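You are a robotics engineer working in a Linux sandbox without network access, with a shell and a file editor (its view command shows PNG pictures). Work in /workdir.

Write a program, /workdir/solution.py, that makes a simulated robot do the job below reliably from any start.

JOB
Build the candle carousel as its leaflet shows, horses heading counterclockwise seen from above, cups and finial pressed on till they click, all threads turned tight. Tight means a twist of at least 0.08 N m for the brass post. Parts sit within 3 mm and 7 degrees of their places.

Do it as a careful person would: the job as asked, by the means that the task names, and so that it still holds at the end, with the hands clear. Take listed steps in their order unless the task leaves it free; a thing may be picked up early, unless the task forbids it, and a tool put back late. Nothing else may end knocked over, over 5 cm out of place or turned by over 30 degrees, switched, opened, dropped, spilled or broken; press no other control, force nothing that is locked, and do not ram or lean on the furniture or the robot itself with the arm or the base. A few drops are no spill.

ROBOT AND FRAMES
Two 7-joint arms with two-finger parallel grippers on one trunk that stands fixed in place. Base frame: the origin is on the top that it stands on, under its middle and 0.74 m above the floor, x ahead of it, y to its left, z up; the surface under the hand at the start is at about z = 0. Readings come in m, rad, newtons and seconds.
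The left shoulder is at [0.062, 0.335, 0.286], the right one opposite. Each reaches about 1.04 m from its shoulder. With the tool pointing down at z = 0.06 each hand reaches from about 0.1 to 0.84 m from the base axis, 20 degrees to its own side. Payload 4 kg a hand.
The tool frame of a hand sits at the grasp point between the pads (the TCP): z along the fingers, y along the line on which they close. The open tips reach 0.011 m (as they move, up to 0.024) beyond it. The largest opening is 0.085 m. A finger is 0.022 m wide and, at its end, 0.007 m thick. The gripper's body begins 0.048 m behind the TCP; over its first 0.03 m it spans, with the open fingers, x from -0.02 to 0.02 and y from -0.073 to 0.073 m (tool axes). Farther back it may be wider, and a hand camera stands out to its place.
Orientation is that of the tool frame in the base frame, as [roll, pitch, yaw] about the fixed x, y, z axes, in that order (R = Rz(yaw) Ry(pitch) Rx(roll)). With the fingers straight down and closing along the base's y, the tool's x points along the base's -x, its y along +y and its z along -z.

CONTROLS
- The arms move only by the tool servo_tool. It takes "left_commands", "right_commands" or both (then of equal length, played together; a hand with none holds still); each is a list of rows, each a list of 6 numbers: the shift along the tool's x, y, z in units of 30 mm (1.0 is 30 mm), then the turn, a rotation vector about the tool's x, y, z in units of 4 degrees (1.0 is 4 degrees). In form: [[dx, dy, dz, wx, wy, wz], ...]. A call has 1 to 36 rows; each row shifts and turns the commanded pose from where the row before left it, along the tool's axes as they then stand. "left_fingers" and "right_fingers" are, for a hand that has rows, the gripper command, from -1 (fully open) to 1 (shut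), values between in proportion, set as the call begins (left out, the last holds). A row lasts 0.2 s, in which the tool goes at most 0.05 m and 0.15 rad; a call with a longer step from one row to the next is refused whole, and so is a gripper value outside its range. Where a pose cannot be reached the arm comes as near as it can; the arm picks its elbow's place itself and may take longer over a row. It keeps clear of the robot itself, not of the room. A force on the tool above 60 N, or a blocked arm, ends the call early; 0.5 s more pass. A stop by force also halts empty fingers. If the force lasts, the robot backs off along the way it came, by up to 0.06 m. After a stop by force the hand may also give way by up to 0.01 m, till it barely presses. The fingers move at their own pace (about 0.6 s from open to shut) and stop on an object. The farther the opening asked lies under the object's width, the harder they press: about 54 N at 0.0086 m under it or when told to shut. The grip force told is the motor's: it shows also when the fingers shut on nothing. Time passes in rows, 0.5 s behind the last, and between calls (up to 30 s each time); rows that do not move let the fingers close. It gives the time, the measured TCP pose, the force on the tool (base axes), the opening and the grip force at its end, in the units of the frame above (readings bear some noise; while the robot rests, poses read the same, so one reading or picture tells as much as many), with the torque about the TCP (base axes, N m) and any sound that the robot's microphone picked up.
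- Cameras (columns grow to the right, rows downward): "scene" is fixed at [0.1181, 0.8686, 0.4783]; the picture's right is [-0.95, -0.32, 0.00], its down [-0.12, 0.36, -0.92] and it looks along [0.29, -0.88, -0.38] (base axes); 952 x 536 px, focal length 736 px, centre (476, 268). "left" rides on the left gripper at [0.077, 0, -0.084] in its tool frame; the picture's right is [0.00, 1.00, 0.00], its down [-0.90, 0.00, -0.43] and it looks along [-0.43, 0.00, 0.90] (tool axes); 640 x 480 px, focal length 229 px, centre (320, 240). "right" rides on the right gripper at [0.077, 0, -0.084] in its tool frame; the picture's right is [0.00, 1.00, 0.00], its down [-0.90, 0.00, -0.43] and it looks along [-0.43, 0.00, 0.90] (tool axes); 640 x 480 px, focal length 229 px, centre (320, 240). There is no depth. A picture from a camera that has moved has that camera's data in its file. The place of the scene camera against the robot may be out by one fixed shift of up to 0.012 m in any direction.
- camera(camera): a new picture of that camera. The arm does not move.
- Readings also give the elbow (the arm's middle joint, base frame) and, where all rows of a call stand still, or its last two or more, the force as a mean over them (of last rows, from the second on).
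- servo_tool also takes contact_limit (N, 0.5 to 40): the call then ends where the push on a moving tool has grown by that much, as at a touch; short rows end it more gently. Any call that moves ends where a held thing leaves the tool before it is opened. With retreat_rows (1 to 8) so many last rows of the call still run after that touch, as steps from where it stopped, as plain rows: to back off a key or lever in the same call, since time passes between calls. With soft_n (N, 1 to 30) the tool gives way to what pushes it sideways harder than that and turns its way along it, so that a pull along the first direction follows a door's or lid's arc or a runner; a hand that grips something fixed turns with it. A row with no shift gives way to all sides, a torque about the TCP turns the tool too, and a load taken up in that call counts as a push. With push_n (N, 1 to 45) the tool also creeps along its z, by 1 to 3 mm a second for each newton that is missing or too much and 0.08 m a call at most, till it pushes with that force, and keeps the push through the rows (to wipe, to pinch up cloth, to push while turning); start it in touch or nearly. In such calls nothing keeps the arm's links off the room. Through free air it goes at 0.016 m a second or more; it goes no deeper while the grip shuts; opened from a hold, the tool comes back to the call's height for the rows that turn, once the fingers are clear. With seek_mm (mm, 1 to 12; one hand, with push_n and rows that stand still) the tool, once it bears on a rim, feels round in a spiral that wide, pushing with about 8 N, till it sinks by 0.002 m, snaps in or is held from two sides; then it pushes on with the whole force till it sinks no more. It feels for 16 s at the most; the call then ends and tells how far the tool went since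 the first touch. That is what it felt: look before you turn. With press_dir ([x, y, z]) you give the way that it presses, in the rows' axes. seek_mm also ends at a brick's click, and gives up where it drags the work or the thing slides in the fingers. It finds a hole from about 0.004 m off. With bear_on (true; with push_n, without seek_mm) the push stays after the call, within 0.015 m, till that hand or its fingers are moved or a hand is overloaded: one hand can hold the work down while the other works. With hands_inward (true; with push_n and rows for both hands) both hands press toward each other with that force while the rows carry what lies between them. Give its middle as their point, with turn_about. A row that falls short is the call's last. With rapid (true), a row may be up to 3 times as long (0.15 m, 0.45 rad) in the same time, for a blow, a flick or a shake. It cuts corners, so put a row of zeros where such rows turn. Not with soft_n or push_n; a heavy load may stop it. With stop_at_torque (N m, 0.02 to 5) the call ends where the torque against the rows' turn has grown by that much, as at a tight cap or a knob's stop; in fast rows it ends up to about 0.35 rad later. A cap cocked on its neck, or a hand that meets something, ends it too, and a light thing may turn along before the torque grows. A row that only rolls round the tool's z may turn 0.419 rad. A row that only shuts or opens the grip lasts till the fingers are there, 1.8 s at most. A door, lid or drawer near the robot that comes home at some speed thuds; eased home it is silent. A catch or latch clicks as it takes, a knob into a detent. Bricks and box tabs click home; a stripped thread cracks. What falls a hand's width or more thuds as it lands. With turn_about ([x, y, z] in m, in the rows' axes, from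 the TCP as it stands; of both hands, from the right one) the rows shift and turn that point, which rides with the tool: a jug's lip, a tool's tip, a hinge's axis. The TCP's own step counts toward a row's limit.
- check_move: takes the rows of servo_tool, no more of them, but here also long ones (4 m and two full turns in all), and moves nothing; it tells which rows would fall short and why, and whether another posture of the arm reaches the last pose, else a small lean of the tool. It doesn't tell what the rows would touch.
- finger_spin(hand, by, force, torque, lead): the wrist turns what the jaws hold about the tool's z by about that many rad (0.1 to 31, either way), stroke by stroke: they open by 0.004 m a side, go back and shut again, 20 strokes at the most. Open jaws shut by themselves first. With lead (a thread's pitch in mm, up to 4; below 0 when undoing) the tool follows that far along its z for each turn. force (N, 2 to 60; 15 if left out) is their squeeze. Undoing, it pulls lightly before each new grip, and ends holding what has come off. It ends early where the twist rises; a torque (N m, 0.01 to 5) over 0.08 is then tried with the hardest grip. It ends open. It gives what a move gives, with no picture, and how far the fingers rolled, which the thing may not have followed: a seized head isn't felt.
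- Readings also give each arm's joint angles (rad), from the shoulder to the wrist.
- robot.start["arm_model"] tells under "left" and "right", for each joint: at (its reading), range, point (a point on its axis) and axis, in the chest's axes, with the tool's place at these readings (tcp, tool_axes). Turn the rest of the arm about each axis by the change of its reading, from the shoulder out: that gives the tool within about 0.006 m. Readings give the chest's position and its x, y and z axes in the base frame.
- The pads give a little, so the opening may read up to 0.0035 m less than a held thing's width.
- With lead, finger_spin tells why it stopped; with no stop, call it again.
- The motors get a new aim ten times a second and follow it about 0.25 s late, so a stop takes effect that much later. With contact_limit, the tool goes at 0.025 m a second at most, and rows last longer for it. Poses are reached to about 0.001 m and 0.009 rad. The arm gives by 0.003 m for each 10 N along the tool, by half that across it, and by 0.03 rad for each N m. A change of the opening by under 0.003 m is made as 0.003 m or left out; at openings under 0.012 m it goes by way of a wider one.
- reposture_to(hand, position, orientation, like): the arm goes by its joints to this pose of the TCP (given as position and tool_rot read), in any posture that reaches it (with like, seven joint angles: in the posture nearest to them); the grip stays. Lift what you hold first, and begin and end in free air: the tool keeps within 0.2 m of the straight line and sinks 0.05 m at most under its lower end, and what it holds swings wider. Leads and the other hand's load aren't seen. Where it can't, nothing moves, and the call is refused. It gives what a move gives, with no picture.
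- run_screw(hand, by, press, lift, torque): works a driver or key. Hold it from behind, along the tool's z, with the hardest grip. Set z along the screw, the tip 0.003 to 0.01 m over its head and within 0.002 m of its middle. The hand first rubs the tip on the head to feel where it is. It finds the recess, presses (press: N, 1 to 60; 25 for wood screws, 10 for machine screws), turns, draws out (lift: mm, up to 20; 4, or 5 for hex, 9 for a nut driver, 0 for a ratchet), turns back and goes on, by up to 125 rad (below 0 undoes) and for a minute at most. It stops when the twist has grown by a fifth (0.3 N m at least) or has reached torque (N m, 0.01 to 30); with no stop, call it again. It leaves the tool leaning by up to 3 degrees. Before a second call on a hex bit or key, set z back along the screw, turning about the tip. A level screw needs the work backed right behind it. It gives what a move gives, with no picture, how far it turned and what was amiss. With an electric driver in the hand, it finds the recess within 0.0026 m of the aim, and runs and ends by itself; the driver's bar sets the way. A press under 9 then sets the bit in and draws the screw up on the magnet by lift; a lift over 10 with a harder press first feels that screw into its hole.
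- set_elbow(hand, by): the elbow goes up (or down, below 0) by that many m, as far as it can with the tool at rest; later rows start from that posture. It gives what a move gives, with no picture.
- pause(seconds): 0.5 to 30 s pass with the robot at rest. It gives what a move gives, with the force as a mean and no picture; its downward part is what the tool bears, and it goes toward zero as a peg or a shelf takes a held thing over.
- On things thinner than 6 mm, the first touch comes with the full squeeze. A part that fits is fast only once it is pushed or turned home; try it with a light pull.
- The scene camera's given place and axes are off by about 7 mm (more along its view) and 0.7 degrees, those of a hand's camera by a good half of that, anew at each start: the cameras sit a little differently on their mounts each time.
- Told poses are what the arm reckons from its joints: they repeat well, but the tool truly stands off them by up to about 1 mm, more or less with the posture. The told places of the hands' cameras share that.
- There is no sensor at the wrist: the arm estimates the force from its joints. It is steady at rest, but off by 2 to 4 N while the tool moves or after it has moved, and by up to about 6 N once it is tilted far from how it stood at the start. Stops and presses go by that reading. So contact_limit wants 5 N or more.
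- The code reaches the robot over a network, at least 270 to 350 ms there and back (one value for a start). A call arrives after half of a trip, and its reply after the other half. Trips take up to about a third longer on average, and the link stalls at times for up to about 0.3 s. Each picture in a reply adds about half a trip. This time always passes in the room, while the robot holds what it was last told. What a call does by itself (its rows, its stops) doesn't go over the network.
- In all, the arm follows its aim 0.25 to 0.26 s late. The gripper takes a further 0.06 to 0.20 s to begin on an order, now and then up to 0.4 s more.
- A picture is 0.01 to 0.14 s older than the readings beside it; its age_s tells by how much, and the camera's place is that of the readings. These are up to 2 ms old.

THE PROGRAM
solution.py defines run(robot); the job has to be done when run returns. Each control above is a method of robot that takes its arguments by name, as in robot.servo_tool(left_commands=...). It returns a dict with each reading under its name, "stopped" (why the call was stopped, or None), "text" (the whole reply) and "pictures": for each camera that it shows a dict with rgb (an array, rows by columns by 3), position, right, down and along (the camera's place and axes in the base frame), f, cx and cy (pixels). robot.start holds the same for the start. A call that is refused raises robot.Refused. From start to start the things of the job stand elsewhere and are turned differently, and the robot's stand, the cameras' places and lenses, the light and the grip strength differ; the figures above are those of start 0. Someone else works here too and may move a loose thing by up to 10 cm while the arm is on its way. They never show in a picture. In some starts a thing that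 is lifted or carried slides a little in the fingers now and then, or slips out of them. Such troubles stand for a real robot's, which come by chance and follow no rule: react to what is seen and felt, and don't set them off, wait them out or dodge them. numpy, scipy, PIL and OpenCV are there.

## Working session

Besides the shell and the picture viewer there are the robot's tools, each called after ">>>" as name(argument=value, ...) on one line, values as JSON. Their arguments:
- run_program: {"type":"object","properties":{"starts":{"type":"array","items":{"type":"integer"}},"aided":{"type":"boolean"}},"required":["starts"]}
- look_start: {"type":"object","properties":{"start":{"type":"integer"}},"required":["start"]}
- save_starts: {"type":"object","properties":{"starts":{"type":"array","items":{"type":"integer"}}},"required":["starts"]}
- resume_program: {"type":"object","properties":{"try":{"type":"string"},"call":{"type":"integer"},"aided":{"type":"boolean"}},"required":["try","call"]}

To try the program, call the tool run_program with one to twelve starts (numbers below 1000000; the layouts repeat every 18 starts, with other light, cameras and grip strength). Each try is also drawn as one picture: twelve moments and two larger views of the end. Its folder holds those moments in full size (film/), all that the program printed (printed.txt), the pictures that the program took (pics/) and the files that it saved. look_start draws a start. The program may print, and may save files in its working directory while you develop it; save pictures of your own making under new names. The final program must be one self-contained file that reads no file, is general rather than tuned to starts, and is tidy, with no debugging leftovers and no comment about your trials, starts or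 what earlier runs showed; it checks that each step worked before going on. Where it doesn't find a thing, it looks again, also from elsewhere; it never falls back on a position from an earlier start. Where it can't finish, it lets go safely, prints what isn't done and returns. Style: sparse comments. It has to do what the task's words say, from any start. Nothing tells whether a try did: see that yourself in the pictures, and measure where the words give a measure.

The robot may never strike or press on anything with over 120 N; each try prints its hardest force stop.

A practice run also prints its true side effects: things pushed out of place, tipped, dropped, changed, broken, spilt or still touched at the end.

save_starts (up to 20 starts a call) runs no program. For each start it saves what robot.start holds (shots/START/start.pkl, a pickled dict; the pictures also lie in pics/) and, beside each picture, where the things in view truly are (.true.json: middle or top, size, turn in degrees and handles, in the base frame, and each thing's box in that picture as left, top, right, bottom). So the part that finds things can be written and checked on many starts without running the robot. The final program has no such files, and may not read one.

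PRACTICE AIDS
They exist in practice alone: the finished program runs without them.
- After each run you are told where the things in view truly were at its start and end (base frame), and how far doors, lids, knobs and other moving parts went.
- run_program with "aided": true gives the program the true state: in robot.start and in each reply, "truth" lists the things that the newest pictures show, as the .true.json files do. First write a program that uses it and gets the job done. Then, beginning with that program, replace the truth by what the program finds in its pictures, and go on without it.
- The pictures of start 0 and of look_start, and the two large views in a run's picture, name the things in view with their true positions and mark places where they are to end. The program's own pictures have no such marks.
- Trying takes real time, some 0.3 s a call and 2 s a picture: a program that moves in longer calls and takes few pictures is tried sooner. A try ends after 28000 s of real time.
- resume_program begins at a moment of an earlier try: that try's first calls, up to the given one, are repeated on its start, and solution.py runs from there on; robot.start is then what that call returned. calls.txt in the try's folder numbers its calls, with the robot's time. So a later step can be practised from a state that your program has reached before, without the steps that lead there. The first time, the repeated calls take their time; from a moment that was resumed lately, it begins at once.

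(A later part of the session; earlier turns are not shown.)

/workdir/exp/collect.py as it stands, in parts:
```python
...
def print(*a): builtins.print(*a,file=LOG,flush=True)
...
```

```bash
cd /workdir && sed -n '455,486p;563,568p;600,660p' runs/023_start60/log.txt | cut -c1-210
```

```text
NOTE DROP candle 26/30 [265.1 133.9  90.9] yaw -175.6 lean 14.8
  #367 servo right=3 fingers=0.4 t1000 [261.5 121.7 141.1] F [0. 3. 2.] w25.5  
PRINT Trouble: dropped
  #368 servo right=3 fingers=0.885 t1002 [261.4 121.7 141.1] F [0. 2. 2.] w5.3  
  #369 servo right=19 fingers=-1.0 t1006 [275.3  90.1 214.5] F [-1.  2.  1.] w85.1  
  #370 servo right=19 fingers=-1.0 t1011 [287.   56.  230.9] F [-1.  1.  1.] w85.1  
  #371 camera right
  #372 servo right=13 fingers=-1.0 t1015 [326.6 146.8 279.5] F [0. 1. 0.] w85.1  
  #373 camera right
  #374 servo right=13 fingers=-1.0 t1019 [236.6 188.2 229.5] F [-1.  1.  0.] w85.1  
  #375 camera right
  #376 servo right=13 fingers=-1.0 t1023 [196.2  95.9 228.8] F [1. 3. 1.] w85.1  
  #377 camera right
  #378 servo right=33 t1032 [ 306.6 -579.4  360.4] F [1. 1. 2.] w85.1  
  #379 repos  t1035 [ 309.6 -580.   355.5] F [1. 2. 2.] w85.1  
 base True snug 0.83 [341.4 169.1   0. ] yaw -13.3 lean 0.0 TRUTH [342. 169.  16.] z [0.0, 0.032] yaw -103.0 tilt 0 (mine [341.4 169.1  16. ])
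NOTE found candle  [248.6 189.9  28.6] yaw -74.8 lean 90.0 TRUTH [255. 168.  29.] z [0.02, 0.038] yaw 15.0 tilt 90 (mine [255.3 165.   28.6])
 review missing {} []
  #380 servo right=32 fingers=-1.0 t1052 [282.  100.3 228.5] F [-0.  2.  0.] w85.1  
  #381 camera right
  #382 servo right=13 fingers=-1.0 t1056 [319.8 192.8 280.4] F [ 0.  0. -0.] w85.1  
  #383 camera right
  #384 servo right=15 fingers=-1.0 t1060 [227.6 229.7 148.3] F [0. 2. 2.] w85.1  
  #385 camera right
  #386 servo right=17 fingers=-1.0 t1065 [191.5 137.1 147.8] F [-1.  1.  2.] w85.1  
  #387 camera right
  #388 servo right=36 t1074 [ 310.6 -580.2  355.4] F [0. 1. 1.] w85.1  
  #389 repos  t1077 [ 310.1 -580.2  355.6] F [1. 1. 0.] w85.1  
 base True snug 0.83 [341.4 168.9   0. ] yaw -13.3 lean 0.0 TRUTH [342. 169.  16.] z [0.0, 0.032] yaw -103.0 tilt 0 (mine [341.4 168.9  16. ])
NOTE found candle  [261.6 142.5  28.6] yaw 105.4 lean 90.0 TRUTH [255. 168.  29.] z [0.02, 0.038] yaw 15.0 tilt 90 (mine [254.7 167.4  28.6])
 review missing {} []
== candle state389 real 1300
  #443 servo right=28 t1242 [ 307.9 -580.4  355.3] F [-0.  2.  1.] w20.5  
== candle state443 real 1535
NOTE drag candle
  #467 servo right=32 fingers=1.0 t1351 [260.1 164.1  74.3] F [-2.  2.  1.] w0.0  
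PRINT Trouble: the hand did not get there
  #468 servo right=21 fingers=-1.0 t1356 [287.1  99.8 230.3] F [-1. -0.  1.] w85.1  
  #493 servo right=13 fingers=-1.0 t1440 [ 380.  -580.6  229.6] F [1. 2. 2.] w85.1  
  #494 camera right
  #495 servo right=13 fingers=-1.0 t1444 [ 310.2 -509.2  229.7] F [ 0. -1.  4.] w85.1  
  #496 camera right
  #497 servo right=19 t1450 [ 310.6 -580.2  355.1] F [ 1.  0. -0.] w85.1  
  #498 repos  t1452 [ 310.6 -580.   355.3] F [-0.  0.  1.] w85.1  
NOTE found candle  [ 270.7 -778.7    6.6] yaw -91.1 lean 90.0 TRUTH [386.  98.  61.] z [0.034, 0.087] yaw -140.0 tilt 0 (mine [ 270.1 -804.5    6.6])
 review missing {} []
  #499 servo right=24 fingers=-1.0 t1458 [ 204.1 -778.9  126.7] F [0. 2. 1.] w85.1  
  #500 camera right
  #501 servo right=17 fingers=-1.0 t1463 [ 245.2 -869.3  126.2] F [-1.  2.  1.] w85.1  
  #502 camera right
  #503 servo right=17 fingers=-1.0 t1468 [ 335.5 -829.6  125.6] F [ 0. -0.  1.] w85.1  
  #504 camera right
  #505 servo right=17 fingers=-1.0 t1473 [ 295.7 -738.9  126.8] F [-2. -0.  1.] w85.1  
  #506 camera right
  #507 servo right=22 t1479 [ 309.8 -579.3  355.2] F [-1.  1.  1.] w85.1  
  #508 repos  t1481 [ 309.8 -580.1  355.9] F [-0.  1.  0.] w85.1  
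NOTE found candle  [ 220.7 -770.7    6.6] yaw -93.0 lean 90.0 TRUTH [386.  98.  61.] z [0.034, 0.087] yaw -140.0 tilt 0 (mine [ 219.4 -796.4    6.6])
 review missing {} []
== candle state508 real 1859
 plan right charge 2.86 part [ 220.7 -770.7    6.6] yaw -93.0 lean 90.0 tilts 0/0 cam 0.0 w 0.0135
  #511 servo right=13 fingers=0.306 t1493 [ 218.8 -809.5   79.4] F [1. 1. 0.] w29.3  
  #512 camera right
  #513 servo right=9 contact_limit=9 t1496 [ 219.2 -810.2   29.5] F [-1.  1.  3.] w29.3  
 hover score 0.69 snug 0.79  TRUTH [386.  98.  61.] z [0.034, 0.087] yaw -140.0 tilt 0 (mine [ 219.4 -796.4    6.6])
  #514 servo right=2 t1498 [ 218.4 -810.5   26.2] F [-1.  1.  2.] w29.3  
  #515 servo right=3 fingers=0.885 t1500 [ 218.4 -810.6   26.4] F [-1.  1.  2.] w12.3  
  #516 servo right=5 t1501 [ 218.1 -810.1   81.8] F [-1.  1.  1.] w12.3  
 fetched [ 220.7 -770.7    6.6] yaw -93.0 lean 90.0 TRUTH [386.  98.  61.] z [0.034, 0.087] yaw -140.0 tilt 0 (mine [ 219.4 -796.4    6.6])
  #519 servo right=29 t1509 [ 471.8 -322.2  205.7] F [-1.  2.  2.] w12.3  
  #520 servo right=29 t1516 [179.8 -26.5  41.1] F [-0.  1.  0.] w12.3  
  #521 servo right=9 contact_limit=5 t1518 [180.1 -26.   31. ] F [-1.  0.  1.] w12.3 stopped in row 8 (right hand): the force on the tool changed by as muc 
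  #522 servo right=3 fingers=0.518 t1520 [180.  -26.1  31. ] F [-1.  0.  1.] w20.5  
  #523 servo right=5 t1522 [179.7 -27.2  86. ] F [-1.  0.  2.] w20.5  
 set down [179.9 -66.    6.6] yaw -17.7 lean 90.1
  #524 servo right=22 t1528 [ 311.7 -579.6  353.5] F [-1.  1.  1.] w20.5  
== candle state524 real 1911
 plan right charge 3.84 part [179.9 -66.    6.6] yaw -17.7 lean 90.1 tilts 50/40 cam -0.8 w 0.0135
  #526 servo right=31 fingers=0.306 t1536 [180.5 -14.   81.8] F [ 1. -0.  2.] w29.3  
  #527 camera right
  #528 servo right=9 contact_limit=9 t1540 [180.  -14.2  30.2] F [-1.  1.  4.] w29.3  
 hover score 0.58 snug 0.56  TRUTH [270. 125.  61.] z [0.034, 0.087] yaw -175.0 tilt 0 (mine [179.2 -39.1   6.6])
  #529 servo right=2 t1541 [178.8 -13.3  26.1] F [-1.  2.  4.] w29.7  
  #530 servo right=3 fingers=0.885 t1543 [178.9 -13.3  26.3] F [-1.  2.  4.] w12.8  
  #531 servo right=5 t1545 [179.7 -13.3  81.5] F [-1.  1.  3.] w12.3  
 fetched [178.9 -64.9   6.6] yaw -18.3 lean 90.1 TRUTH [270. 125.  61.] z [0.034, 0.087] yaw -175.0 tilt 0 (mine [179.2 -39.1   6.6])
 place tilt 40 cam 0.6
  #534 servo right=30 t1553 [281.9 237.1 128. ] F [ 3. -1. 22.] w13.2  
PRINT Trouble: the hand did not get there
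  #535 servo right=3 fingers=0.885 t1554 [282.3 237.2 127.7] F [ 4. -0. 22.] w13.2  
  #537 servo right=26 t1561 [224.3 136.  287.9] F [0. 2. 1.] w12.8  
  #539 servo right=27 t1568 [373.8  52.4 299.4] F [-1.  3.  2.] w12.3  
  #540 camera right
 base True snug 0.88 [341.  169.2   0. ] yaw -13.4 lean 0.0 TRUTH [341. 170.  16.] z [0.0, 0.032] yaw -103.0 tilt 0 (mine [341.  169.2  16. ])
 review missing {} []
== candle state540 real 1974
 place tilt 40 cam 0.6
  #543 servo right=36 t1581 [283.5 233.4 127. ] F [ 4.  2. 17.] w12.3  
PRINT Trouble: the hand did not get there
  #544 servo right=3 fingers=0.885 t1582 [283.5 233.4 127. ] F [ 4.  2. 18.] w12.3  
```

View /workdir/runs/023_start60/film.png

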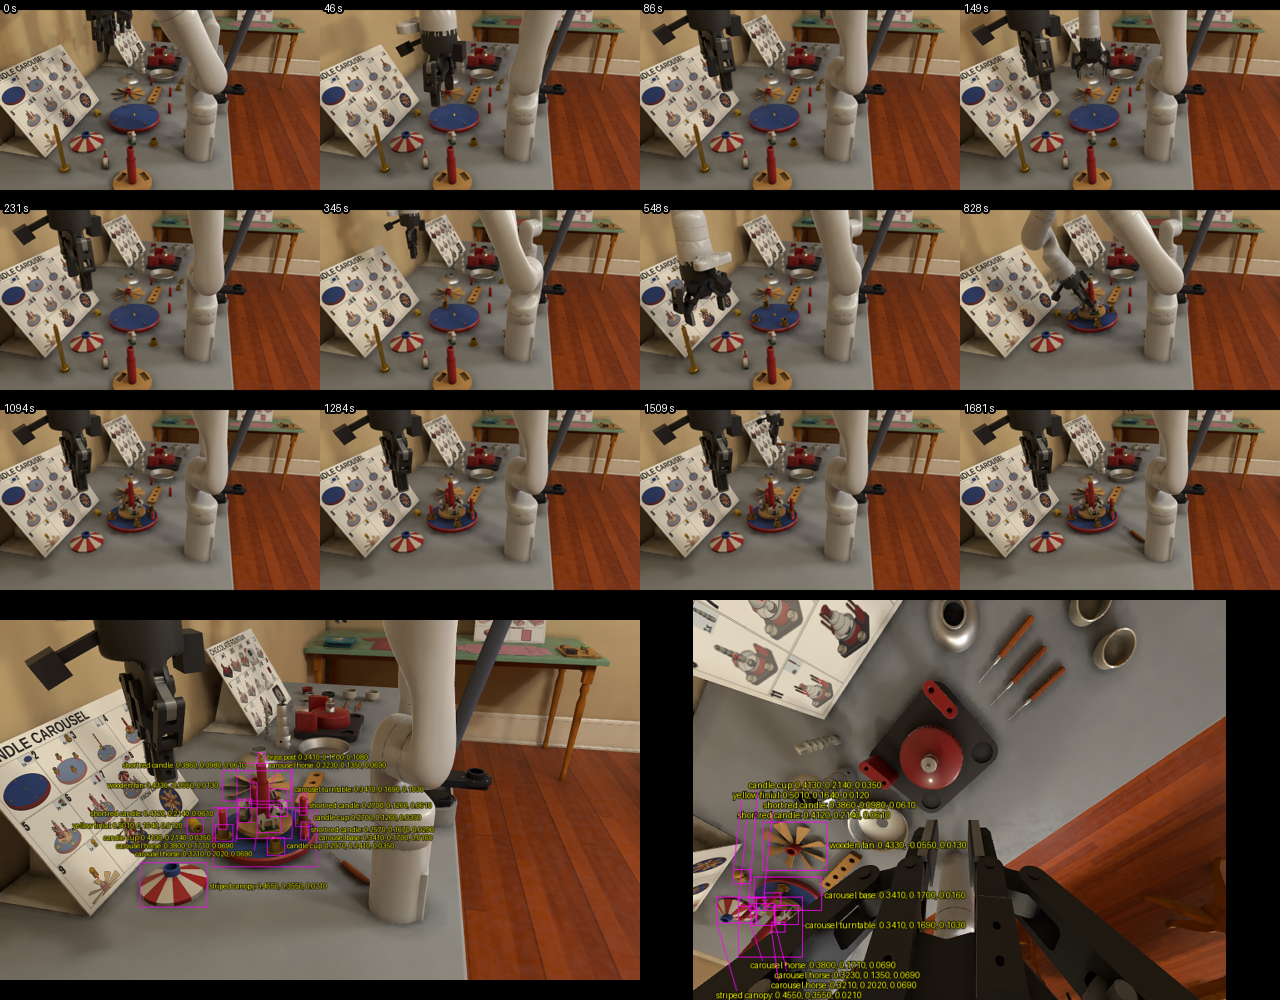

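```bash
cd /workdir && for s in 61 67 38; do echo "=== $s"; grep -n -E "NOTE|PRINT" runs/023_start$s/log.txt | head -24 | cut -c1-200; done; echo; grep -n -B14 -A3 "did not come tight" runs/023_start61/log.txt | cut -c1-250
```

```text
=== 61
89:NOTE DROP cup 33/34 [402.3 121.5  64.7] yaw -126.1 lean 26.6
91:PRINT Trouble: dropped
106:NOTE found cup  [474.3 125.6  17.4] yaw 48.1 lean 103.0 TRUTH [137. 104.  13.] z [0.0, 0.026] yaw -10.0 tilt 0 (mine [465.9 116.2  14.5])
119:NOTE found cup  [472.6 124.6  17.4] yaw 47.7 lean 103.0 TRUTH [137. 104.  13.] z [0.0, 0.026] yaw -10.0 tilt 0 (mine [464.1 115.2  14.5])
280:PRINT Trouble: the post did not come tight
296:NOTE gone horse False [254.8 229.1   0. ] yaw -71.7 lean 0.0
297:NOTE found post  [393.2 165.9  14.9] yaw -31.2 lean 93.2 TRUTH [321. 211.  10.] z [-0.012, 0.032] yaw -120.0 tilt 93 (mine [319.8 210.4  10.1])
298:NOTE found horse  [370.  300.6   7.2] yaw -49.1 lean 91.0 TRUTH [349. 282.   7.] z [-0.001, 0.014] yaw -50.0 tilt 91 (mine [348.8 281.6   6.7])
311:NOTE found post  [393.  166.1  14.9] yaw -31.2 lean 93.2 TRUTH [321. 211.  10.] z [-0.012, 0.032] yaw -120.0 tilt 93 (mine [319.6 210.6  10.1])
324:NOTE found horse  [370.  300.3   7.2] yaw -49.9 lean 91.0 TRUTH [349. 282.   7.] z [-0.001, 0.014] yaw -50.0 tilt 91 (mine [348.6 281.6   6.7])
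327:NOTE drag post
343:NOTE found post  [432.  167.8  14.9] yaw -28.9 lean 93.2 TRUTH [358. 210.  10.] z [-0.012, 0.033] yaw -118.0 tilt 93 (mine [356.8 209.3  10.1])
356:NOTE found post  [431.9 168.   14.9] yaw -29.0 lean 93.2 TRUTH [358. 210.  10.] z [-0.012, 0.033] yaw -118.0 tilt 93 (mine [356.8 209.5  10.1])
481:NOTE DROP horse 10/37 [283.7 383.1  55.5] yaw 141.0 lean 16.4
483:PRINT Trouble: dropped
497:NOTE found horse  [381.9 368.7   7.2] yaw -38.1 lean 91.0 TRUTH [400. 392.   7.] z [-0.001, 0.014] yaw -38.0 tilt 91 (mine [399.9 390.8   6.7])
509:NOTE found horse  [381.9 369.    7.2] yaw -38.3 lean 91.0 TRUTH [400. 392.   7.] z [-0.001, 0.014] yaw -38.0 tilt 91 (mine [400.  391.    6.7])
678:NOTE DROP candle 4/13 [193.1 -23.1  75.8] yaw 26.6 lean 12.3
680:PRINT Trouble: dropped
693:NOTE found candle  [191.5 -21.8   0. ] yaw 0.0 lean 0.0 TRUTH [192. -22.  27.] z [0.0, 0.053] yaw -3.0 tilt 0 (mine [191.5 -21.8  25.8])
706:NOTE found candle  [191.6 -22.    0. ] yaw 0.0 lean 0.0 TRUTH [192. -22.  27.] z [0.0, 0.053] yaw -3.0 tilt 0 (mine [191.6 -22.   25.8])
748:PRINT Trouble: the hand did not get there
798:NOTE DROP canopy 2/27 [448.7 239.9  64.8] yaw 40.6 lean 24.0
800:PRINT Trouble: dropped
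=== 67
116:NOTE DROP cup 13/14 [396.9   9.7  59.5] yaw -29.3 lean 8.4
118:PRINT Trouble: dropped
130:NOTE found cup  [431.7 -12.   17.4] yaw 141.5 lean 103.0 TRUTH [442. -20.  13.] z [-0.011, 0.038] yaw -100.0 tilt 103 (mine [441.6 -19.9  14.5])
143:NOTE found cup  [431.6 -12.3  17.4] yaw 142.9 lean 103.0 TRUTH [442. -20.  13.] z [-0.011, 0.038] yaw -100.0 tilt 103 (mine [441.7 -19.9  14.5])
263:NOTE DROP post 1/22 [495.  449.2  64.3] yaw -1.1 lean 14.5
265:PRINT Trouble: dropped
278:NOTE found post  [505.8 456.3  14.9] yaw -155.8 lean 93.2 TRUTH [585. 491.  10.] z [-0.013, 0.034] yaw -76.0 tilt 93 (mine [584.2 491.5  10.1])
290:NOTE found post  [506.1 456.5  14.9] yaw -155.9 lean 93.2 TRUTH [585. 491.  10.] z [-0.013, 0.034] yaw -76.0 tilt 93 (mine [584.4 491.6  10.1])
293:NOTE drag post
308:NOTE found post  [549.4 456.7  14.9] yaw -156.1 lean 93.2 TRUTH [628. 491.  10.] z [-0.012, 0.033] yaw -78.0 tilt 93 (mine [627.9 491.5  10.1])
321:NOTE found post  [549.4 456.5  14.9] yaw -156.1 lean 93.2 TRUTH [628. 491.  10.] z [-0.012, 0.033] yaw -78.0 tilt 93 (mine [627.9 491.3  10.1])
324:NOTE drag post
337:NOTE found post  [579.  484.   14.9] yaw -155.9 lean 93.2 TRUTH [658. 519.  10.] z [-0.012, 0.033] yaw -77.0 tilt 93 (mine [657.4 519.1  10.1])
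347:NOTE found post  [579.2 484.1  14.9] yaw -156.0 lean 93.2 TRUTH [658. 519.  10.] z [-0.012, 0.033] yaw -77.0 tilt 93 (mine [657.6 519.1  10.1])
350:NOTE drag post
363:NOTE found post  [578.6 484.1  14.9] yaw -155.9 lean 93.2 TRUTH [658. 519.  10.] z [-0.012, 0.033] yaw -77.0 tilt 93 (mine [657.  519.1  10.1])
373:NOTE found post  [579.4 484.1  14.9] yaw -155.9 lean 93.2 TRUTH [658. 519.  10.] z [-0.012, 0.033] yaw -77.0 tilt 93 (mine [657.7 519.2  10.1])
376:NOTE drag post
389:NOTE found post  [578.7 484.   14.9] yaw -155.9 lean 93.2 TRUTH [658. 519.  10.] z [-0.012, 0.033] yaw -77.0 tilt 93 (mine [657.  519.   10.1])
400:NOTE found post  [579.5 484.3  14.9] yaw -155.9 lean 93.2 TRUTH [658. 519.  10.] z [-0.012, 0.033] yaw -77.0 tilt 93 (mine [657.9 519.4  10.1])
403:NOTE drag post
416:NOTE found post  [578.8 484.1  14.9] yaw -155.9 lean 93.2 TRUTH [658. 519.  10.] z [-0.012, 0.033] yaw -77.0 tilt 93 (mine [657.2 519.1  10.1])
426:NOTE found post  [579.5 484.2  14.9] yaw -155.9 lean 93.2 TRUTH [658. 519.  10.] z [-0.012, 0.033] yaw -77.0 tilt 93 (mine [657.8 519.3  10.1])
429:NOTE drag post
=== 38
254:NOTE DROP horse 30/48 [237.4  82.6 110. ] yaw 28.5 lean 44.7
256:PRINT Trouble: dropped
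333:PRINT Trouble: the horse does not go in
346:NOTE found horse  [236.5  73.3  29.2] yaw 114.5 lean 91.0 TRUTH [263.  86.  29.] z [0.021, 0.036] yaw 114.0 tilt 91 (mine [262.3  85.5  28.7])
358:NOTE found horse  [236.8  73.3  29.2] yaw 114.5 lean 91.0 TRUTH [263.  86.  29.] z [0.021, 0.036] yaw 114.0 tilt 91 (mine [262.5  85.6  28.7])
405:NOTE turn
406:NOTE drag horse
422:NOTE found horse  [198.2  77.8  10.4] yaw -75.6 lean 65.1 TRUTH [221.  87.  22.] z [-0.002, 0.045] yaw 107.0 tilt 64 (mine [223.3  83.8  22.4])
437:PRINT Trouble: a horse is missing
492:PRINT Trouble: a horse is missing
545:PRINT Trouble: a horse is missing
600:PRINT Trouble: a horse is missing
651:NOTE found horse  [197.8  76.8   7.3] yaw 107.9 lean 66.1 TRUTH [221.  87.  22.] z [-0.002, 0.045] yaw 107.0 tilt 64 (mine [221.5  87.8  18.7])
666:PRINT Trouble: a horse is missing
721:PRINT Trouble: a horse is missing
774:PRINT Trouble: a horse is missing
829:PRINT Trouble: a horse is missing
830:PRINT Not done: horse, candle, canopy, fan, finial

266- place tilt 0 cam -0.0
267-  #221 servo left=25 t628 [328.1  67.7 186. ] F [ 0. -2.  0.] w12.0  
268-  #222 camera left
269- in hand TRUTH [328.  67. 131.] z [0.045, 0.217] yaw -154.0 tilt 0 (mine [328.1  67.4 131.8])
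270- base True snug 0.87 [326.2  67.7   0. ] yaw -1.9 lean 0.0 TRUTH [327.  68.  16.] z [0.0, 0.032] yaw -92.0 tilt 0 (mine [326.2  67.7  16. ])
271-  #223 servo left=2 t630 [326.8  68.  179.6] F [ 1. -0.  0.] w12.0  
272-  #224 servo left=1 t631 [325.5  67.9 179.4] F [ 1. -0.  0.] w12.0  
273- insert at [326.2  67.7  22. ] yaw -151.6 lean 0.0 foot [325.7  67.4  39.2] yaw -151.5 lean 0.2
274-  #225 servo left=12 contact_limit=6 t634 [326.3  68.3 166.3] F [ 4. -1. -0.] w12.0 stopped in row 8 (left hand): the force on the tool changed by as much 
275- inserted, foot [326.4  68.1  26.1] yaw -151.5 lean 0.1
276-  #226 finge by=12 force=20 torque=0.13 lead=1 t654 [325.6  71.5 169.7] F [-0.  0.  3.] w0.0 the grip shut on nothing {'fingers rolled': 2.094, 'strokes': 2}
277-  #227 finge by=12 force=20 torque=0.13 lead=1 t656 [325.6  71.5 169.7] F [-0.  0.  3.] w0.0 the jaws are shut, and hold nothing {'fingers rolled': 0.0, 'strokes': 0}
278-  #228 finge by=12 force=20 torque=0.13 lead=1 t659 [325.6  71.5 169.7] F [-0.  0.  3.] w0.0 the jaws are shut, and hold nothing {'fingers rolled': 0.0, 'strokes': 0}
279-  #229 finge by=12 force=20 torque=0.13 lead=1 t661 [325.6  71.5 169.7] F [-0.  0.  3.] w0.0 the jaws are shut, and hold nothing {'fingers rolled': 0.0, 'strokes': 0}
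280:PRINT Trouble: the post did not come tight
281-  #230 servo left=3 fingers=0.925 t663 [325.6  71.5 169.7] F [-0.  0.  3.] w4.0  
282-  #231 servo left=3 fingers=0.558 t664 [325.6  71.5 169.7] F [-0.  0.  3.] w18.9  
283-  #232 servo left=4 t666 [325.5  71.8 181.4] F [ 2. -3. -1.] w18.9  
```

```bash
cd /workdir && cat src/e_find.py src/b_shapes.py
```

```text
# ---------------------------------------------------------------- finding things

CELL = 0.004
LEAFLET_SLOPE = np.tan(rad(30))
LEVELS = np.array([0.001, 0.006, 0.012, 0.02, 0.028, 0.038, 0.05, 0.065, 0.085, 0.11, 0.135, 0.16])
TRACED = ['red', 'gold', 'blue', 'green', 'paper']
DECKS = (('base', 'blue'), ('turntable', 'gold'), ('turntable', 'shade'))
TABLE = (np.array([-0.06, -0.9]), np.array([0.8, 1.0]))


class Grid:
    """Level sheets of cells over a part of the table, for laying the pictures over one another."""

    def __init__(self, low, high):
        self.low = np.array(low)
        self.count = np.ceil((np.array(high) - low) / CELL).astype(int)
        self.xy = self.low + CELL * np.moveaxis(np.indices(self.count), 0, -1)

    def gather(self, view, image, z):
        """The picture as it falls on the sheet at height z."""
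        to_camera = inverse(view.pose)[:3] @ [[0, CELL, self.low[0]], [CELL, 0, self.low[1]], [0, 0, z], [0, 0, 1]]
        lens = np.array([[view.f, 0, view.centre[0]], [0, view.f, view.centre[1]], [0, 0, 1]])
        sheet = cv2.warpPerspective(image, lens @ to_camera, tuple(self.count[::-1]),
                                    flags=cv2.INTER_LINEAR | cv2.WARP_INVERSE_MAP)
        rows, columns = np.ogrid[:self.count[0], :self.count[1]]
        sheet[to_camera[2, 0] * columns + to_camera[2, 1] * rows + to_camera[2, 2] < 0.03] = 0
        return sheet

    def colours(self, views, known, spare=()):
        """For each colour and level, the share of the views that show it there, known things left out."""
        total = np.zeros((len(LEVELS), *self.count, len(TRACED) + 1), np.float32)
        for view in views:
            free = ~view.cover(known, 2, spare)
            image = np.dstack([view.map(c) * free for c in TRACED] + [free]).astype(np.float32)
            span = ((self.xy - view.pose[:2, 3]) ** 2).sum(-1) + view.pose[2, 3] ** 2
            weight = ((0.15 / span) ** 2).clip(0, 2).astype(np.float32)[..., None]
            for level, z in enumerate(LEVELS):
                total[level] += weight * np.dstack([self.gather(view, image[..., k:k + 3], z) for k in (0, 3)])
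        return np.moveaxis(total[..., :-1] / (total[..., -1:] + 0.1), -1, 0).copy()


def template(kind, rest, made={}):
    """Points where the part's colours should show, and points beside them where they should not."""
    key = (kind, rest.tobytes())
    if key not in made:
        shape, rows = SHAPES[kind], []
        skin = shape.skin(max(0.004, shape.radius / 12))
        solids = shape.distances(skin).argmin(1)
        inward = np.array([corners.mean(0) for corners in shape.corners])[solids] - skin
        points = apply(rest, skin + np.clip(inward, -0.003, 0.003) * (1, 1, 0))
        colours = np.array(shape.colours)[solids]
        for colour in sorted(set(colours) & set(TRACED)):
            inner = points[(colours == colour) & (points[:, 2] < LEVELS[-1]) & (points[:, 2] > 0.002)]
            outer = (inner[:, None] + ring(0.012, 0, 6)).reshape(-1, 3)
            outer = outer[shape.distances(apply(inverse(rest), outer)).min(1) > 0.007]
            for group, weight in ((inner, 1), (outer, -0.7)):
                group = np.random.default_rng(0).permutation(group)[:24]
                rows += [(*p, TRACED.index(colour), weight / len(group)) for p in group]
        made[key] = np.array(rows)
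        made[key][:, 4] /= made[key][:, 4].clip(0).sum()
    return made[key]


def proposals(kind, rest, grid, colours, number):
    """The poses at which the part's template best meets the colours."""
    pad = int(SHAPES[kind].radius * 2 / CELL) + 5
    best, choice, rows = np.full(grid.count, -1.0), np.zeros(grid.count), template(kind, rest)
    folds = FOLDS.get(kind, 0) if lean(rest) < 0.1 else 1
    steps = 1 if not folds else 12 if folds < 3 else 4
    for yaw in np.arange(steps) * 2 * PI / max(folds, 1) / steps:
        total = np.zeros(grid.count + 2 * pad, np.float32)
        for (x, y, z), (colour, weight) in zip(apply(spin(yaw), rows[:, :3]), rows[:, 3:]):
            i, j = pad - round(x / CELL), pad - round(y / CELL)
            sheet = colours[int(colour), np.abs(LEVELS - z).argmin()]
            total[i:i + grid.count[0], j:j + grid.count[1]] += np.float32(weight) * sheet
        total = total[pad:-pad, pad:-pad]
        choice[total > best] = yaw
        best = np.maximum(best, total)
    peaks = np.argwhere((best == ndimage.maximum_filter(best, 7)) & (best > 0.12))
    peaks = peaks[np.argsort(-best[tuple(peaks.T)])[:number]]
    return [Thing(kind, upright((*grid.xy[i, j], 0), choice[i, j]) @ rest) for i, j in peaks]


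def best_views(thing, views, others, number=4):
    def worth(view):
        return agreement(thing, view, others)[1] ** 2 / norm(thing.middle - view.pose[:3, 3])

    shown = [v for v in views if v.inside(v.project(thing.middle), -thing.shape.radius * 400)]
    shown = sorted(shown, key=lambda view: norm(thing.middle - view.pose[:3, 3]))[:2 * number + 2]
    return sorted(shown, key=worth, reverse=True)[:number]


def settle(thing, views, others, shift=0.006, turn=0.2, reaches=(5, 3, 2)):
    """The thing moved on its level to where it fits the pictures best."""
    turns = thing.kind in FOLDS or lean(thing.pose) > 0.1
    doubt = [shift, shift, 0, 0, 0, turn * turns]
    return thing.at(fit([thing], views, others, doubt, frame(thing.middle), reaches) @ thing.pose)


def turned(thing, angle):
    return thing.at(upright(thing.middle, angle) @ frame(-thing.middle) @ thing.pose)


def pocket_contrast(turntable, views, others):
    total = 0.0
    for view in views:
        _, pixels, normals, colours = outline(turntable, view, others)
        k = colours == COLOURS.index('shade')
        total += (view.sample('shade', pixels[k] - 1.5 * normals[k])
                  - view.sample('shade', pixels[k] + 1.5 * normals[k])).sum()
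    return total


def face_pockets(turntable, views, others):
    """The turntable turned to where its pockets show."""
    turns = [turntable.at(turntable.pose @ spin(a)) for a in rad(np.arange(-60, 60, 5))]
    return max(turns, key=lambda thing: pocket_contrast(thing, views, others))


def overlap(a, b):
    if norm(a.middle - b.middle) > a.shape.radius + b.shape.radius:
        return False
    depths = a.shape.distances(apply(inverse(a.pose), b.points + UP * 0.002)).min(1)
    return depths.min() < -0.003 - 0.012 * (a.kind == 'leaflet') or (depths < 0.001).mean() > 0.15


def candidates(wanted, views, known, area, fallen, floor=0.0):
    """Likely poses, each with its score, of so many things of each kind on a floor of that height."""
    grid, ranked = Grid(*area), []
    colours = grid.colours(views, known, DECKS if floor else ())
    for kind, number in wanted.items():
        for tip in [(0, 0)] + FALLEN.get(kind, []) * (kind in fallen):
            for guess in proposals(kind, shifted(resting(kind, tip), UP * floor), grid, colours, number + 2 + (not any(tip))):
                shown = best_views(guess, views, known)
                if not shown:
                    continue
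                guesses = [turned(guess, k * PI / 6) for k in range(12 if kind == 'horse' else 1)]
                for guess in sorted(guesses, key=lambda thing: -score(thing, shown[:3], known))[:2]:
                    thing = settle(guess, shown, known)
                    if kind == 'turntable':
                        thing = settle(face_pockets(thing, shown[:2], known), shown, known)
                    things = [thing]
                    if kind == 'horse' or any(tip):
                        things.append(settle(turned(thing, PI), shown, known))
                    ranked += [(score(thing, shown, known), thing) for thing in things]
    return ranked


def leaning(ranked, views, known):
    """The best few candidates again, where they fit the pictures clearly better propped on a known thing."""
    for _, thing in sorted(ranked, key=lambda pair: -pair[0])[:4]:
        shown = best_views(thing, views, known)
        free = thing.at(fit([thing], shown, known, [0.005] * 3 + [0.25] * 3, frame(thing.middle), (9, 6, 4, 2)) @ thing.pose)
        propped = any(other.shape.clearance(other.pose, free.points) < 0.005 for other in known)
        if propped and free.bottom > -0.003 and snugness([free], shown, known) > snugness([thing], shown, known) + 0.1:
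            yield score(free, shown, known), free


def pick_out(ranked, wanted, known, least):
    """The best of the candidates that are not in the way of the known things or of one another."""
    found = []
    for quality, thing in sorted(ranked, key=lambda pair: -pair[0]):
        spare = wanted[thing.kind] - sum(t.kind == thing.kind for t in found)
        if quality > least and spare and not any(overlap(other, thing) for other in known * (not thing.placed) + found):
            found.append(thing.anew())
    return found


def detect(wanted, views, known, fallen=('finial',), least=0.42):
    return pick_out(candidates(wanted, views, known, TABLE, fallen), wanted, known, least)


def find_leaflets(views):
    """Wide white boards that lean back from an edge on the table."""
    grid = Grid((0.42, -1.1), (0.75, 1.1))
    paper = grid.colours(views, [])[TRACED.index('paper')]
    slope = np.mean([np.roll(paper[k], -round(LEVELS[k] * LEAFLET_SLOPE / CELL), 0) for k in range(9)], axis=0)
    white = ndimage.binary_opening(slope[:-15] > 0.55, np.ones((3, 3)))
    if not white.any():
        return []
    front = int(np.percentile(white.argmax(0)[white.any(0)], 30))
    runs, count = ndimage.label(ndimage.binary_closing(white[front:front + 3].any(0), iterations=12))
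    boards = []
    for edge in (grid.xy[front, runs == k + 1] for k in range(count)):
        if len(edge) * CELL > 0.12:
            side = [(-3, 0), (200, 0), (270 * LEAFLET_SLOPE - 3, 270)]
            shape = Shape([('paper', slab(side, len(edge) * CELL * 500 + 8))])
            boards.append(Thing('leaflet', frame((*edge.mean(0), 0)), shape))
    return boards


def bare_table(view):
    """Mask of the wide, smooth, grey stretches in a picture."""
    shade = cv2.GaussianBlur(view.map('shade'), (0, 0), 1.0)
    steep = np.hypot(cv2.Sobel(shade, -1, 1, 0), cv2.Sobel(shade, -1, 0, 1)) / 8 > 0.022
    smooth = ~ndimage.binary_closing(steep, iterations=2) & (view.map('plain') > 0.3) & (shade > -0.45)
    patches, _ = ndimage.label(ndimage.binary_opening(smooth, iterations=2))
    sizes = np.bincount(patches.ravel())
    return ndimage.binary_dilation((sizes > 9000)[patches] & (patches > 0), iterations=2)


def find_clutter(views, known):
    """Points on whatever else stands on the table: all room that no picture shows to be empty."""
    grid = Grid(*TABLE)
    levels = np.arange(0.004, 0.16, 0.012)
    bare, seen = np.zeros((2, len(levels), *grid.count), np.float32)
    for view in views:
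        free = ~view.cover(known, 5)
        image = np.dstack([bare_table(view) & free, free]).astype(np.float32)
        for level, z in enumerate(levels):
            sheet = grid.gather(view, image, z)
            bare[level] += sheet[..., 0]
            seen[level] += sheet[..., 1]
    solid = (bare < 0.2 * seen + 0.1) & (seen > 1.5)
    solid[0] = ndimage.binary_opening(solid[0], iterations=2)
    patches, _ = ndimage.label(solid[0])
    in_masts_shadow = norm(grid.xy, axis=2) < 0.15
    solid[0] &= (np.bincount(patches.ravel()) * CELL ** 2)[patches] > np.where(in_masts_shadow, 0.003, 0.0012)
    solid = np.logical_and.accumulate(solid, axis=0)
    crust = solid & ~ndimage.binary_erosion(solid)
    crust[:, 1::2] = crust[:, :, 1::2] = False
    level, i, j = np.nonzero(crust)
    return np.c_[grid.xy[i, j], levels[level]]

# ---------------------------------------------------------------- shapes, in mm

def tip_reach(opening):
    """How far the fingertips stand beyond the TCP, in m."""
    return 0.024 - 0.0572 + np.sqrt(0.0572 ** 2 - (opening / 2 - 0.006) ** 2)


def hand_shape(opening, made={}):
    gap = round(opening * 500)
    if gap not in made:
        tip = tip_reach(gap / 500) * 1000
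        knuckle = (63 + gap * 0.24, -66 - gap * 0.55)

        def link(outline, half):
            return np.array([(x, y, z) for y, z in outline for x in (-half, half)])

        finger = [box((-11, 11), (gap, gap + 7.5), (tip - 38, tip)),
                  box((-8.5, 8.5), (gap + 7, gap + 14.5), (tip - 40, tip - 6)),
                  link([(gap + 2, tip - 37), (gap + 17, tip - 36), (gap + 31, tip - 42), (gap + 31, tip - 52),
                        (gap + 2, tip - 48)], 13.5),
                  link([(gap + 1, tip - 42), (gap + 13, tip - 44), (20, -82), (7, -78)], 19),
                  link([(gap + 19, tip - 48), (gap + 31, tip - 46), (knuckle[0], knuckle[1] + 5),
                        (knuckle[0], knuckle[1] - 6), (30, -95)], 16)]
        body = [link([(-15, -48), (15, -48), (40, -80), (40, -102), (-40, -102), (-40, -80)], 17),
                cylinder(39, -165, -99, 12), cylinder(47, -350, -160, 12),
                slab([(62, -100), (87, -83), (101, -105), (78, -118)], 14),
                slab([(35, -108), (70, -97), (72, -108), (35, -122)], 8),
                box((30, 76), (-46, 46), (-167, -134)), box((-56, -28), (-22, 22), (-121, -82))]
        made[gap] = Shape([('black', s) for s in finger + [s * (1, -1, 1) for s in finger] + body])
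    return made[gap]


MAST = Shape([('black', cylinder(52, 0, 50, 12)), ('black', cylinder(40, 50, 92, 12)),
              ('black', box((-130, 66), (-27, 27), (88, 116))),
              ('black', np.vstack([ring(22, 100, 8), ring(22, 800, 8, (-210, 0))]))])
PEDESTAL = Shape([('white', cylinder(48, 0, 200, 12)), ('white', cylinder(70, 200, 335, 12))])
UPPER_ARM_AT_REST = Shape([('white', cylinder(65, 335, 750, 12))])

STUDS = [upright((0.084 * np.cos(a), 0.084 * np.sin(a), 0.022)) for a in rad([45, 135, 225, 315])]
POCKET_ANGLES = rad([30, 150, 270])


def canopy_sector(number):
    a = rad(30 * number + np.linspace(0, 30, 4))
    return np.vstack([np.c_[r * np.cos(a), r * np.sin(a), np.full(4, z)]
                      for r, z in ((58, 0), (58, 8), (14, 29.6), (14, 0))])


def fan_blade(number):
    flat = np.array([(x, y, z) for x, y in ((12, -2.4), (12, 2.4), (79.5, -14.5), (79.5, 15), (83.6, -11.5),
                                            (83.6, 12)) for z in (-1, 1)])
    return apply(spin(number * PI / 4) @ frame((0, 0, 8), (0.382, 0, 0)), flat)


BALL = np.linspace(-1.1, 1.5, 8)
SHAPES = {
    'base': Shape([('red', lathe([(105.7, 0), (105.7, 18.6), (102.5, 21.8)], 72)),
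                   ('blue', cylinder(101.85, 21.7, 22, 72)), ('gold', cylinder(3.3, 22, 32, 12))]
                  + [('gold', cylinder(3, 22, 29.7, 12, stud[:2, 3] * 1000)) for stud in STUDS]),
    'cup': Shape([('gold', lathe([(13, 0), (17, 3.8)])), ('gold', cylinder(10.4, 3.8, 26))]),
    'post': Shape([('gold', cylinder(13.7, 0, 14)), ('gold', cylinder(5.85, 14, 161.5, 16)),
                   ('gold', cylinder(3.4, 161.5, 172, 12))]),
    'turntable': Shape([('gold', cylinder(55.6, 0, 11.3, 48)), ('red', cylinder(12, 11.3, 96.5)),
                        ('red', cylinder(9.4, 96.5, 134))]
                       + [('shade', apply(spin(a), box((31.4, 46.8), (-17.6, 17.6), (10.3, 11.4))))
                          for a in POCKET_ANGLES]),
    'horse': Shape([('green', box((-17, 17), (-7, 7), (0, 9))), ('red', box((-7, 2), (-6.3, 6.3), (32, 40)))]
                   + [('white', slab(outline, 6)) for outline in (
                       [(-15.5, 9), (-10, 9), (-9, 29), (-16, 29)], [(5.5, 9), (11.3, 9), (11.3, 29), (5.5, 29)],
                       [(-16, 28), (14, 28), (14, 39), (-16, 39)], [(-22.5, 24), (-19.5, 24), (-16, 38), (-21, 37)],
                       [(11, 28), (17, 22), (20, 24), (20, 30), (14, 33)], [(2, 39), (14, 39), (14, 53), (9, 53)],
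                       [(13, 47), (21, 42), (23.5, 45), (15, 54), (10, 57)])]),
    'candle': Shape([('red', lathe([(6.6, 0), (6.6, 47.7), (2.5, 51.6)]))]),
    'canopy': Shape([(('red', 'white')[k % 2], canopy_sector(k)) for k in range(12)]
                    + [('blue', cylinder(14.3, 28, 42))]),
    'fan': Shape([('gold', fan_blade(k)) for k in range(8)] + [('red', cylinder(15.7, 0, 26))]),
    'finial': Shape([('gold', cylinder(10.7, 0, 16)),
                     ('gold', lathe(zip(12.35 * np.cos(BALL), 28 + 12.35 * np.sin(BALL))))]),
    'block': Shape([('gold', box((-90, 90), (-19, 19), (0, 16)))]),
}
COUNTS = {'base': 1, 'turntable': 1, 'canopy': 1, 'fan': 1, 'post': 1, 'finial': 1, 'cup': 4, 'candle': 4, 'horse': 3}
FOLDS = {'base': 4, 'turntable': 3, 'canopy': 6, 'fan': 8, 'horse': 1, 'block': 2}
FALLEN = {'cup': [(0, 103), (0, 180)], 'candle': [(0, 90)], 'post': [(0, 93.2)], 'turntable': [(0, 110.8)],
          'finial': [(0, 88)], 'horse': [(91, 0), (-91, 0), (0, 82), (0, -77), (0, -147), (0, 50), (0, -45)],
          'canopy': [(0, 142), (0, 180)], 'fan': [(0, 176)]}


def resting(kind, tip=(0, 0)):
    """The part tipped by so many degrees about x and y, on the table with its middle over the origin."""
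    pose = frame(turn=rad([*tip, 0]))
    middle = apply(pose, SHAPES[kind].middle) * any(tip)
    return shifted(pose, (-middle[0], -middle[1], -apply(pose, SHAPES[kind].all_corners)[:, 2].min()))
```

```bash
cd /workdir && for f in runs/02[0-3]_*/log.txt; do echo "$f $(grep -B2 -m1 ' finge' $f | grep -E 'inserted|servo' | sed -E 's/.*(t[0-9]+ \[[^]]*\]) F.*/\1/; s/ inserted, foot//' | tr '\n' ' ')"; grep ' finge by' $f | sed -E 's/.*lead=1 //; s/the twist at the wrist rose to the torque asked for/TIGHT/; s/fingers rolled/r/' | cut -c1-150; done 2>/dev/null | sed 's/runs\///; s/\/log.txt//' | head -70; cat runs/023_start61/calls.txt | sed -n '222,230p' | cut -c1-200
```

```text
020_start19 t11 [443.4 641.  356.4] t22 [469.9 720.1 300.3] 
t483 [333.  170.2 165.5] F [-1. -0. -1.] w18.5  {'r': 12.008, 'strokes': 6}
t523 [337.1 170.9 164.4] F [ 0. -1. -1.] w18.8 TIGHT {'r': 6.44, 'strokes': 5}
020_start22 t10 [208.7 781.9 356.4] t18 [470.3 720.5 300.8] 
t583 [337.4 374.  165. ] F [ 0. -0.  0.] w18.9  {'r': 12.008, 'strokes': 6}
t623 [338.8 375.3 163.3] F [-0.  0. -1.] w18.9 TIGHT {'r': 6.458, 'strokes': 5}
020_start23 t12 [376.1   9.8 356.2] t22 [469.4 719.5 300.2] 
t532 [ 334.4 -141.4  165.1] F [-1. -0.  0.] w18.2  {'r': 12.008, 'strokes': 6}
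t571 [ 335.4 -141.1  164.3] F [ 0. -1. -1.] w18.6 TIGHT {'r': 6.72, 'strokes': 5}
020_start27 t10 [539.2  68.1 356.2] t21 [470.9 718.8 299.4] 
t498 [333.5 -29.7 163.9] F [-0.  1. -0.] w18.3  {'r': 12.008, 'strokes': 6}
t538 [331.8 -29.  162.3] F [ 0. -0.  1.] w18.3 TIGHT {'r': 6.44, 'strokes': 5}
021_start37 t10 [399.1 578.2 355.9] t20 [469.9 719.5 300.7] 
t536 [335.2 170.4 164.6] F [ 1.  0. -1.] w18.4  {'r': 12.008, 'strokes': 6}
t576 [336.4 171.  163.4] F [ 1. -0. -2.] w18.4 TIGHT {'r': 6.44, 'strokes': 5}
021_start40 t11 [207.5 780.9 355.8] t19 [469.8 719.4 299.3] 
021_start41 t12 [375.8   0.1 355.7] t22 [470.6 719.1 298.8] 
t526 [ 332.2 -139.8  164.8] F [-1. -1.  2.] w18.4  {'r': 12.008, 'strokes': 6}
t566 [ 331.7 -139.9  163.8] F [-1. -1.  2.] w18.4 TIGHT {'r': 6.702, 'strokes': 5}
021_start42 t11 [487.5 239.1 356.5] t23 [469.6 720.5 298.9] 
021_start43 t11 [418.2 190.  355.9] t22 [470.4 720.6 299.1] 
021_start44 t11 [487.9 238.  355.6] t22 [470.1 718.9 298.9] 
t492 [333.   69.5 164.3] F [ 0.  0. -1.] w18.8  {'r': 12.008, 'strokes': 6}
t533 [337.2  70.5 163.6] F [ 0. -1. -1.] w18.4 TIGHT {'r': 6.44, 'strokes': 5}
021_start46 t11 [459.4 289.4 356.2] t22 [469.4 721.3 301.5] 
t516 [319.5  66.2 165.7] F [ 0. -1.  1.] w18.4  {'r': 12.008, 'strokes': 6}
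t556 [321.1  67.  165.2] F [1. 0. 0.] w18.4 TIGHT {'r': 6.615, 'strokes': 5}
021_start47 t11 [473.2 267.5 355.5] t23 [469.3 720.  299. ] 
t561 [352.5 -34.1 164.5] F [0. 0. 1.] w18.8  {'r': 12.008, 'strokes': 6}
t601 [352.3 -34.4 163. ] F [-0. -1.  1.] w18.8 TIGHT {'r': 6.72, 'strokes': 5}
021_start48 t11 [411.2 606.8 356.3] t21 [469.9 720.1 300.6] 
021_start49 t11 [412.  202.9 356. ] t22 [469.1 721.1 299.8] 
021_start50 t12 [419.5 189.2 356.5] t23 [470.5 720.1 299.5] 
021_start51 t12 [426.7 171.3 355.9] t22 [469.5 721.6 300.3] 
022_start58 t10 [424.5 592.7 355.8] t20 [470.8 719.5 299.4] 
t737 [335.7 372.7 164.1] F [ 0.  1. -0.] w18.4  {'r': 12.008, 'strokes': 5}
t777 [338.6 373.8 161.7] F [1. 0. 2.] w18.4 TIGHT {'r': 6.667, 'strokes': 4}
022_start60 t11 [401.3 223.5 356. ] t21 [469.8 720.3 299.8] 
022_start61 t11 [425.7 173.5 355.7] t22 [471.3 719.4 300.9] 
t1421 [332.1  73.6 165.7] F [ 2. -2. -0.] w18.9  {'r': 12.008, 'strokes': 6}
t1461 [335.6  74.8 164.3] F [-0. -1.  1.] w18.5 TIGHT {'r': 6.615, 'strokes': 5}
022_start66 t11 [461.5 630.2 356.3] t21 [470.7 719.4 299.6] 
022_start67 t11 [466.3 279.3 355.8] t22 [470.7 719.6 300.1] 
022_start68 t12 [510.2 187.9 356.3] t23 [469.8 720.1 300.1] 
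t696 [331.2 -31.4 164.5] F [ 0.  0. -1.] w18.9  {'r': 12.008, 'strokes': 5}
t743 [331.3 -31.4 162.8] F [ 0.  1. -1.] w18.9 TIGHT {'r': 6.685, 'strokes': 5}
022_start69 t11 [424.4 177.3 356. ] t22 [470.  720.3 298.7] 
t994 [367.2 -14.2 163.7] F [-1. -1. -0.] w18.3  {'r': 12.008, 'strokes': 6}
t1034 [367.  -13.5 162.2] F [ 0. -2.  0.] w18.3 TIGHT {'r': 6.702, 'strokes': 5}
023_start38 t11 [415.9 195.5 356.4] t22 [470.3 719.7 299.9] 
t463 [333.6  71.2 165.7] F [ 1.  1. -1.] w18.5  {'r': 12.008, 'strokes': 6}
t502 [333.3  70.2 165.3] F [ 0.  0. -0.] w18.5 TIGHT {'r': 6.44, 'strokes': 5}
023_start45 t12 [447.3 106.4 356.5] t22 [471.  719.7 300.6] 
t723 [327.2 -30.3 164.5] F [ 1. -0.  0.] w18.4  {'r': 12.008, 'strokes': 6}
t763 [327.1 -30.1 162.4] F [ 1. -1. -2.] w18.7 TIGHT {'r': 6.789, 'strokes': 5}
023_start60 t11 [401.4 223.4 355.8] t21 [469.8 719.7 300.5] 
t667 [339.  167.9 165.4] F [ 2.  0. -1.] w18.5  {'r': 12.008, 'strokes': 6}
t709 [341.3 170.3 164.6] F [ 1. -1. -0.] w18.5 TIGHT {'r': 6.789, 'strokes': 5}
023_start61 t11 [425.7 173.6 355.7] t22 [470.6 719.8 300.1] 
t654 [325.6  71.5 169.7] F [-0.  0.  3.] w0.0 the grip shut on nothing {'r': 2.094, 'strokes': 2}
t656 [325.6  71.5 169.7] F [-0.  0.  3.] w0.0 the jaws are shut, and hold nothing {'r': 0.0, 'strokes': 0}
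t659 [325.6  71.5 169.7] F [-0.  0.  3.] w0.0 the jaws are shut, and hold nothing {'r': 0.0, 'strokes': 0}
t661 [325.6  71.5 169.7] F [-0.  0.  3.] w0.0 the jaws are shut, and hold nothing {'r': 0.0, 'strokes': 0}
t1005 [326.2  67.3 165.3] F [ 2. -2.  2.] w18.9  {'r': 12.008, 'strokes': 6}
t1045 [327.6  66.1 164.6] F [ 0. -3.  1.] w18.5 TIGHT {'r': 6.44, 'strokes': 5}
023_start66 t11 [461.5 630.2 356.3] t21 [469.6 720.6 300.3] 
t778 [340.4 271.1 163.8] F [-0. -0.  0.] w18.8  {'r': 12.008, 'strokes': 6}
t818 [341.6 272.7 162.7] F [-1.  0. -1.] w18.4 TIGHT {'r': 6.72, 'strokes': 5}
023_start67 t10 [466.4 279.4 356.1] t21 [470.6 719.4 298.8] 
023_start68 t12 [510.1 187.9 355.8] t23 [470.5 719.8 300.5] 
222 628.5 s camera
223 630.1 s servo_tool
224 631.1 s servo_tool
225 633.6 s servo_tool
226 653.9 s finger_spin
227 656.2 s finger_spin
228 658.6 s finger_spin
229 660.9 s finger_spin
230 662.6 s servo_tool
```

```bash
cd /workdir && cat > solution.py <<'E'
import numpy as np
def run(robot):
    def show(r):
        print({k: (np.round(v, 4).tolist() if isinstance(v, (list, float, np.ndarray)) else v) for k, v in r.items() if k in ('time', 'left_position', 'left_tool_rot', 'left_ft_force', 'left_moment', 'left_width', 'stopped', 'heard', 'strokes', 'fingers rolled', 'left_joint angles')})
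    show(robot.start)
    r = robot.camera(camera='left')
    print([t for t in r['truth'] if 'post' in t['name'] or 'base' in t['name']][:2])
    r = robot.finger_spin(hand='left', by=12, force=20, torque=0.13, lead=1)
    show(r); print(r['text'][:600])
E
```

```text
(no output)
```

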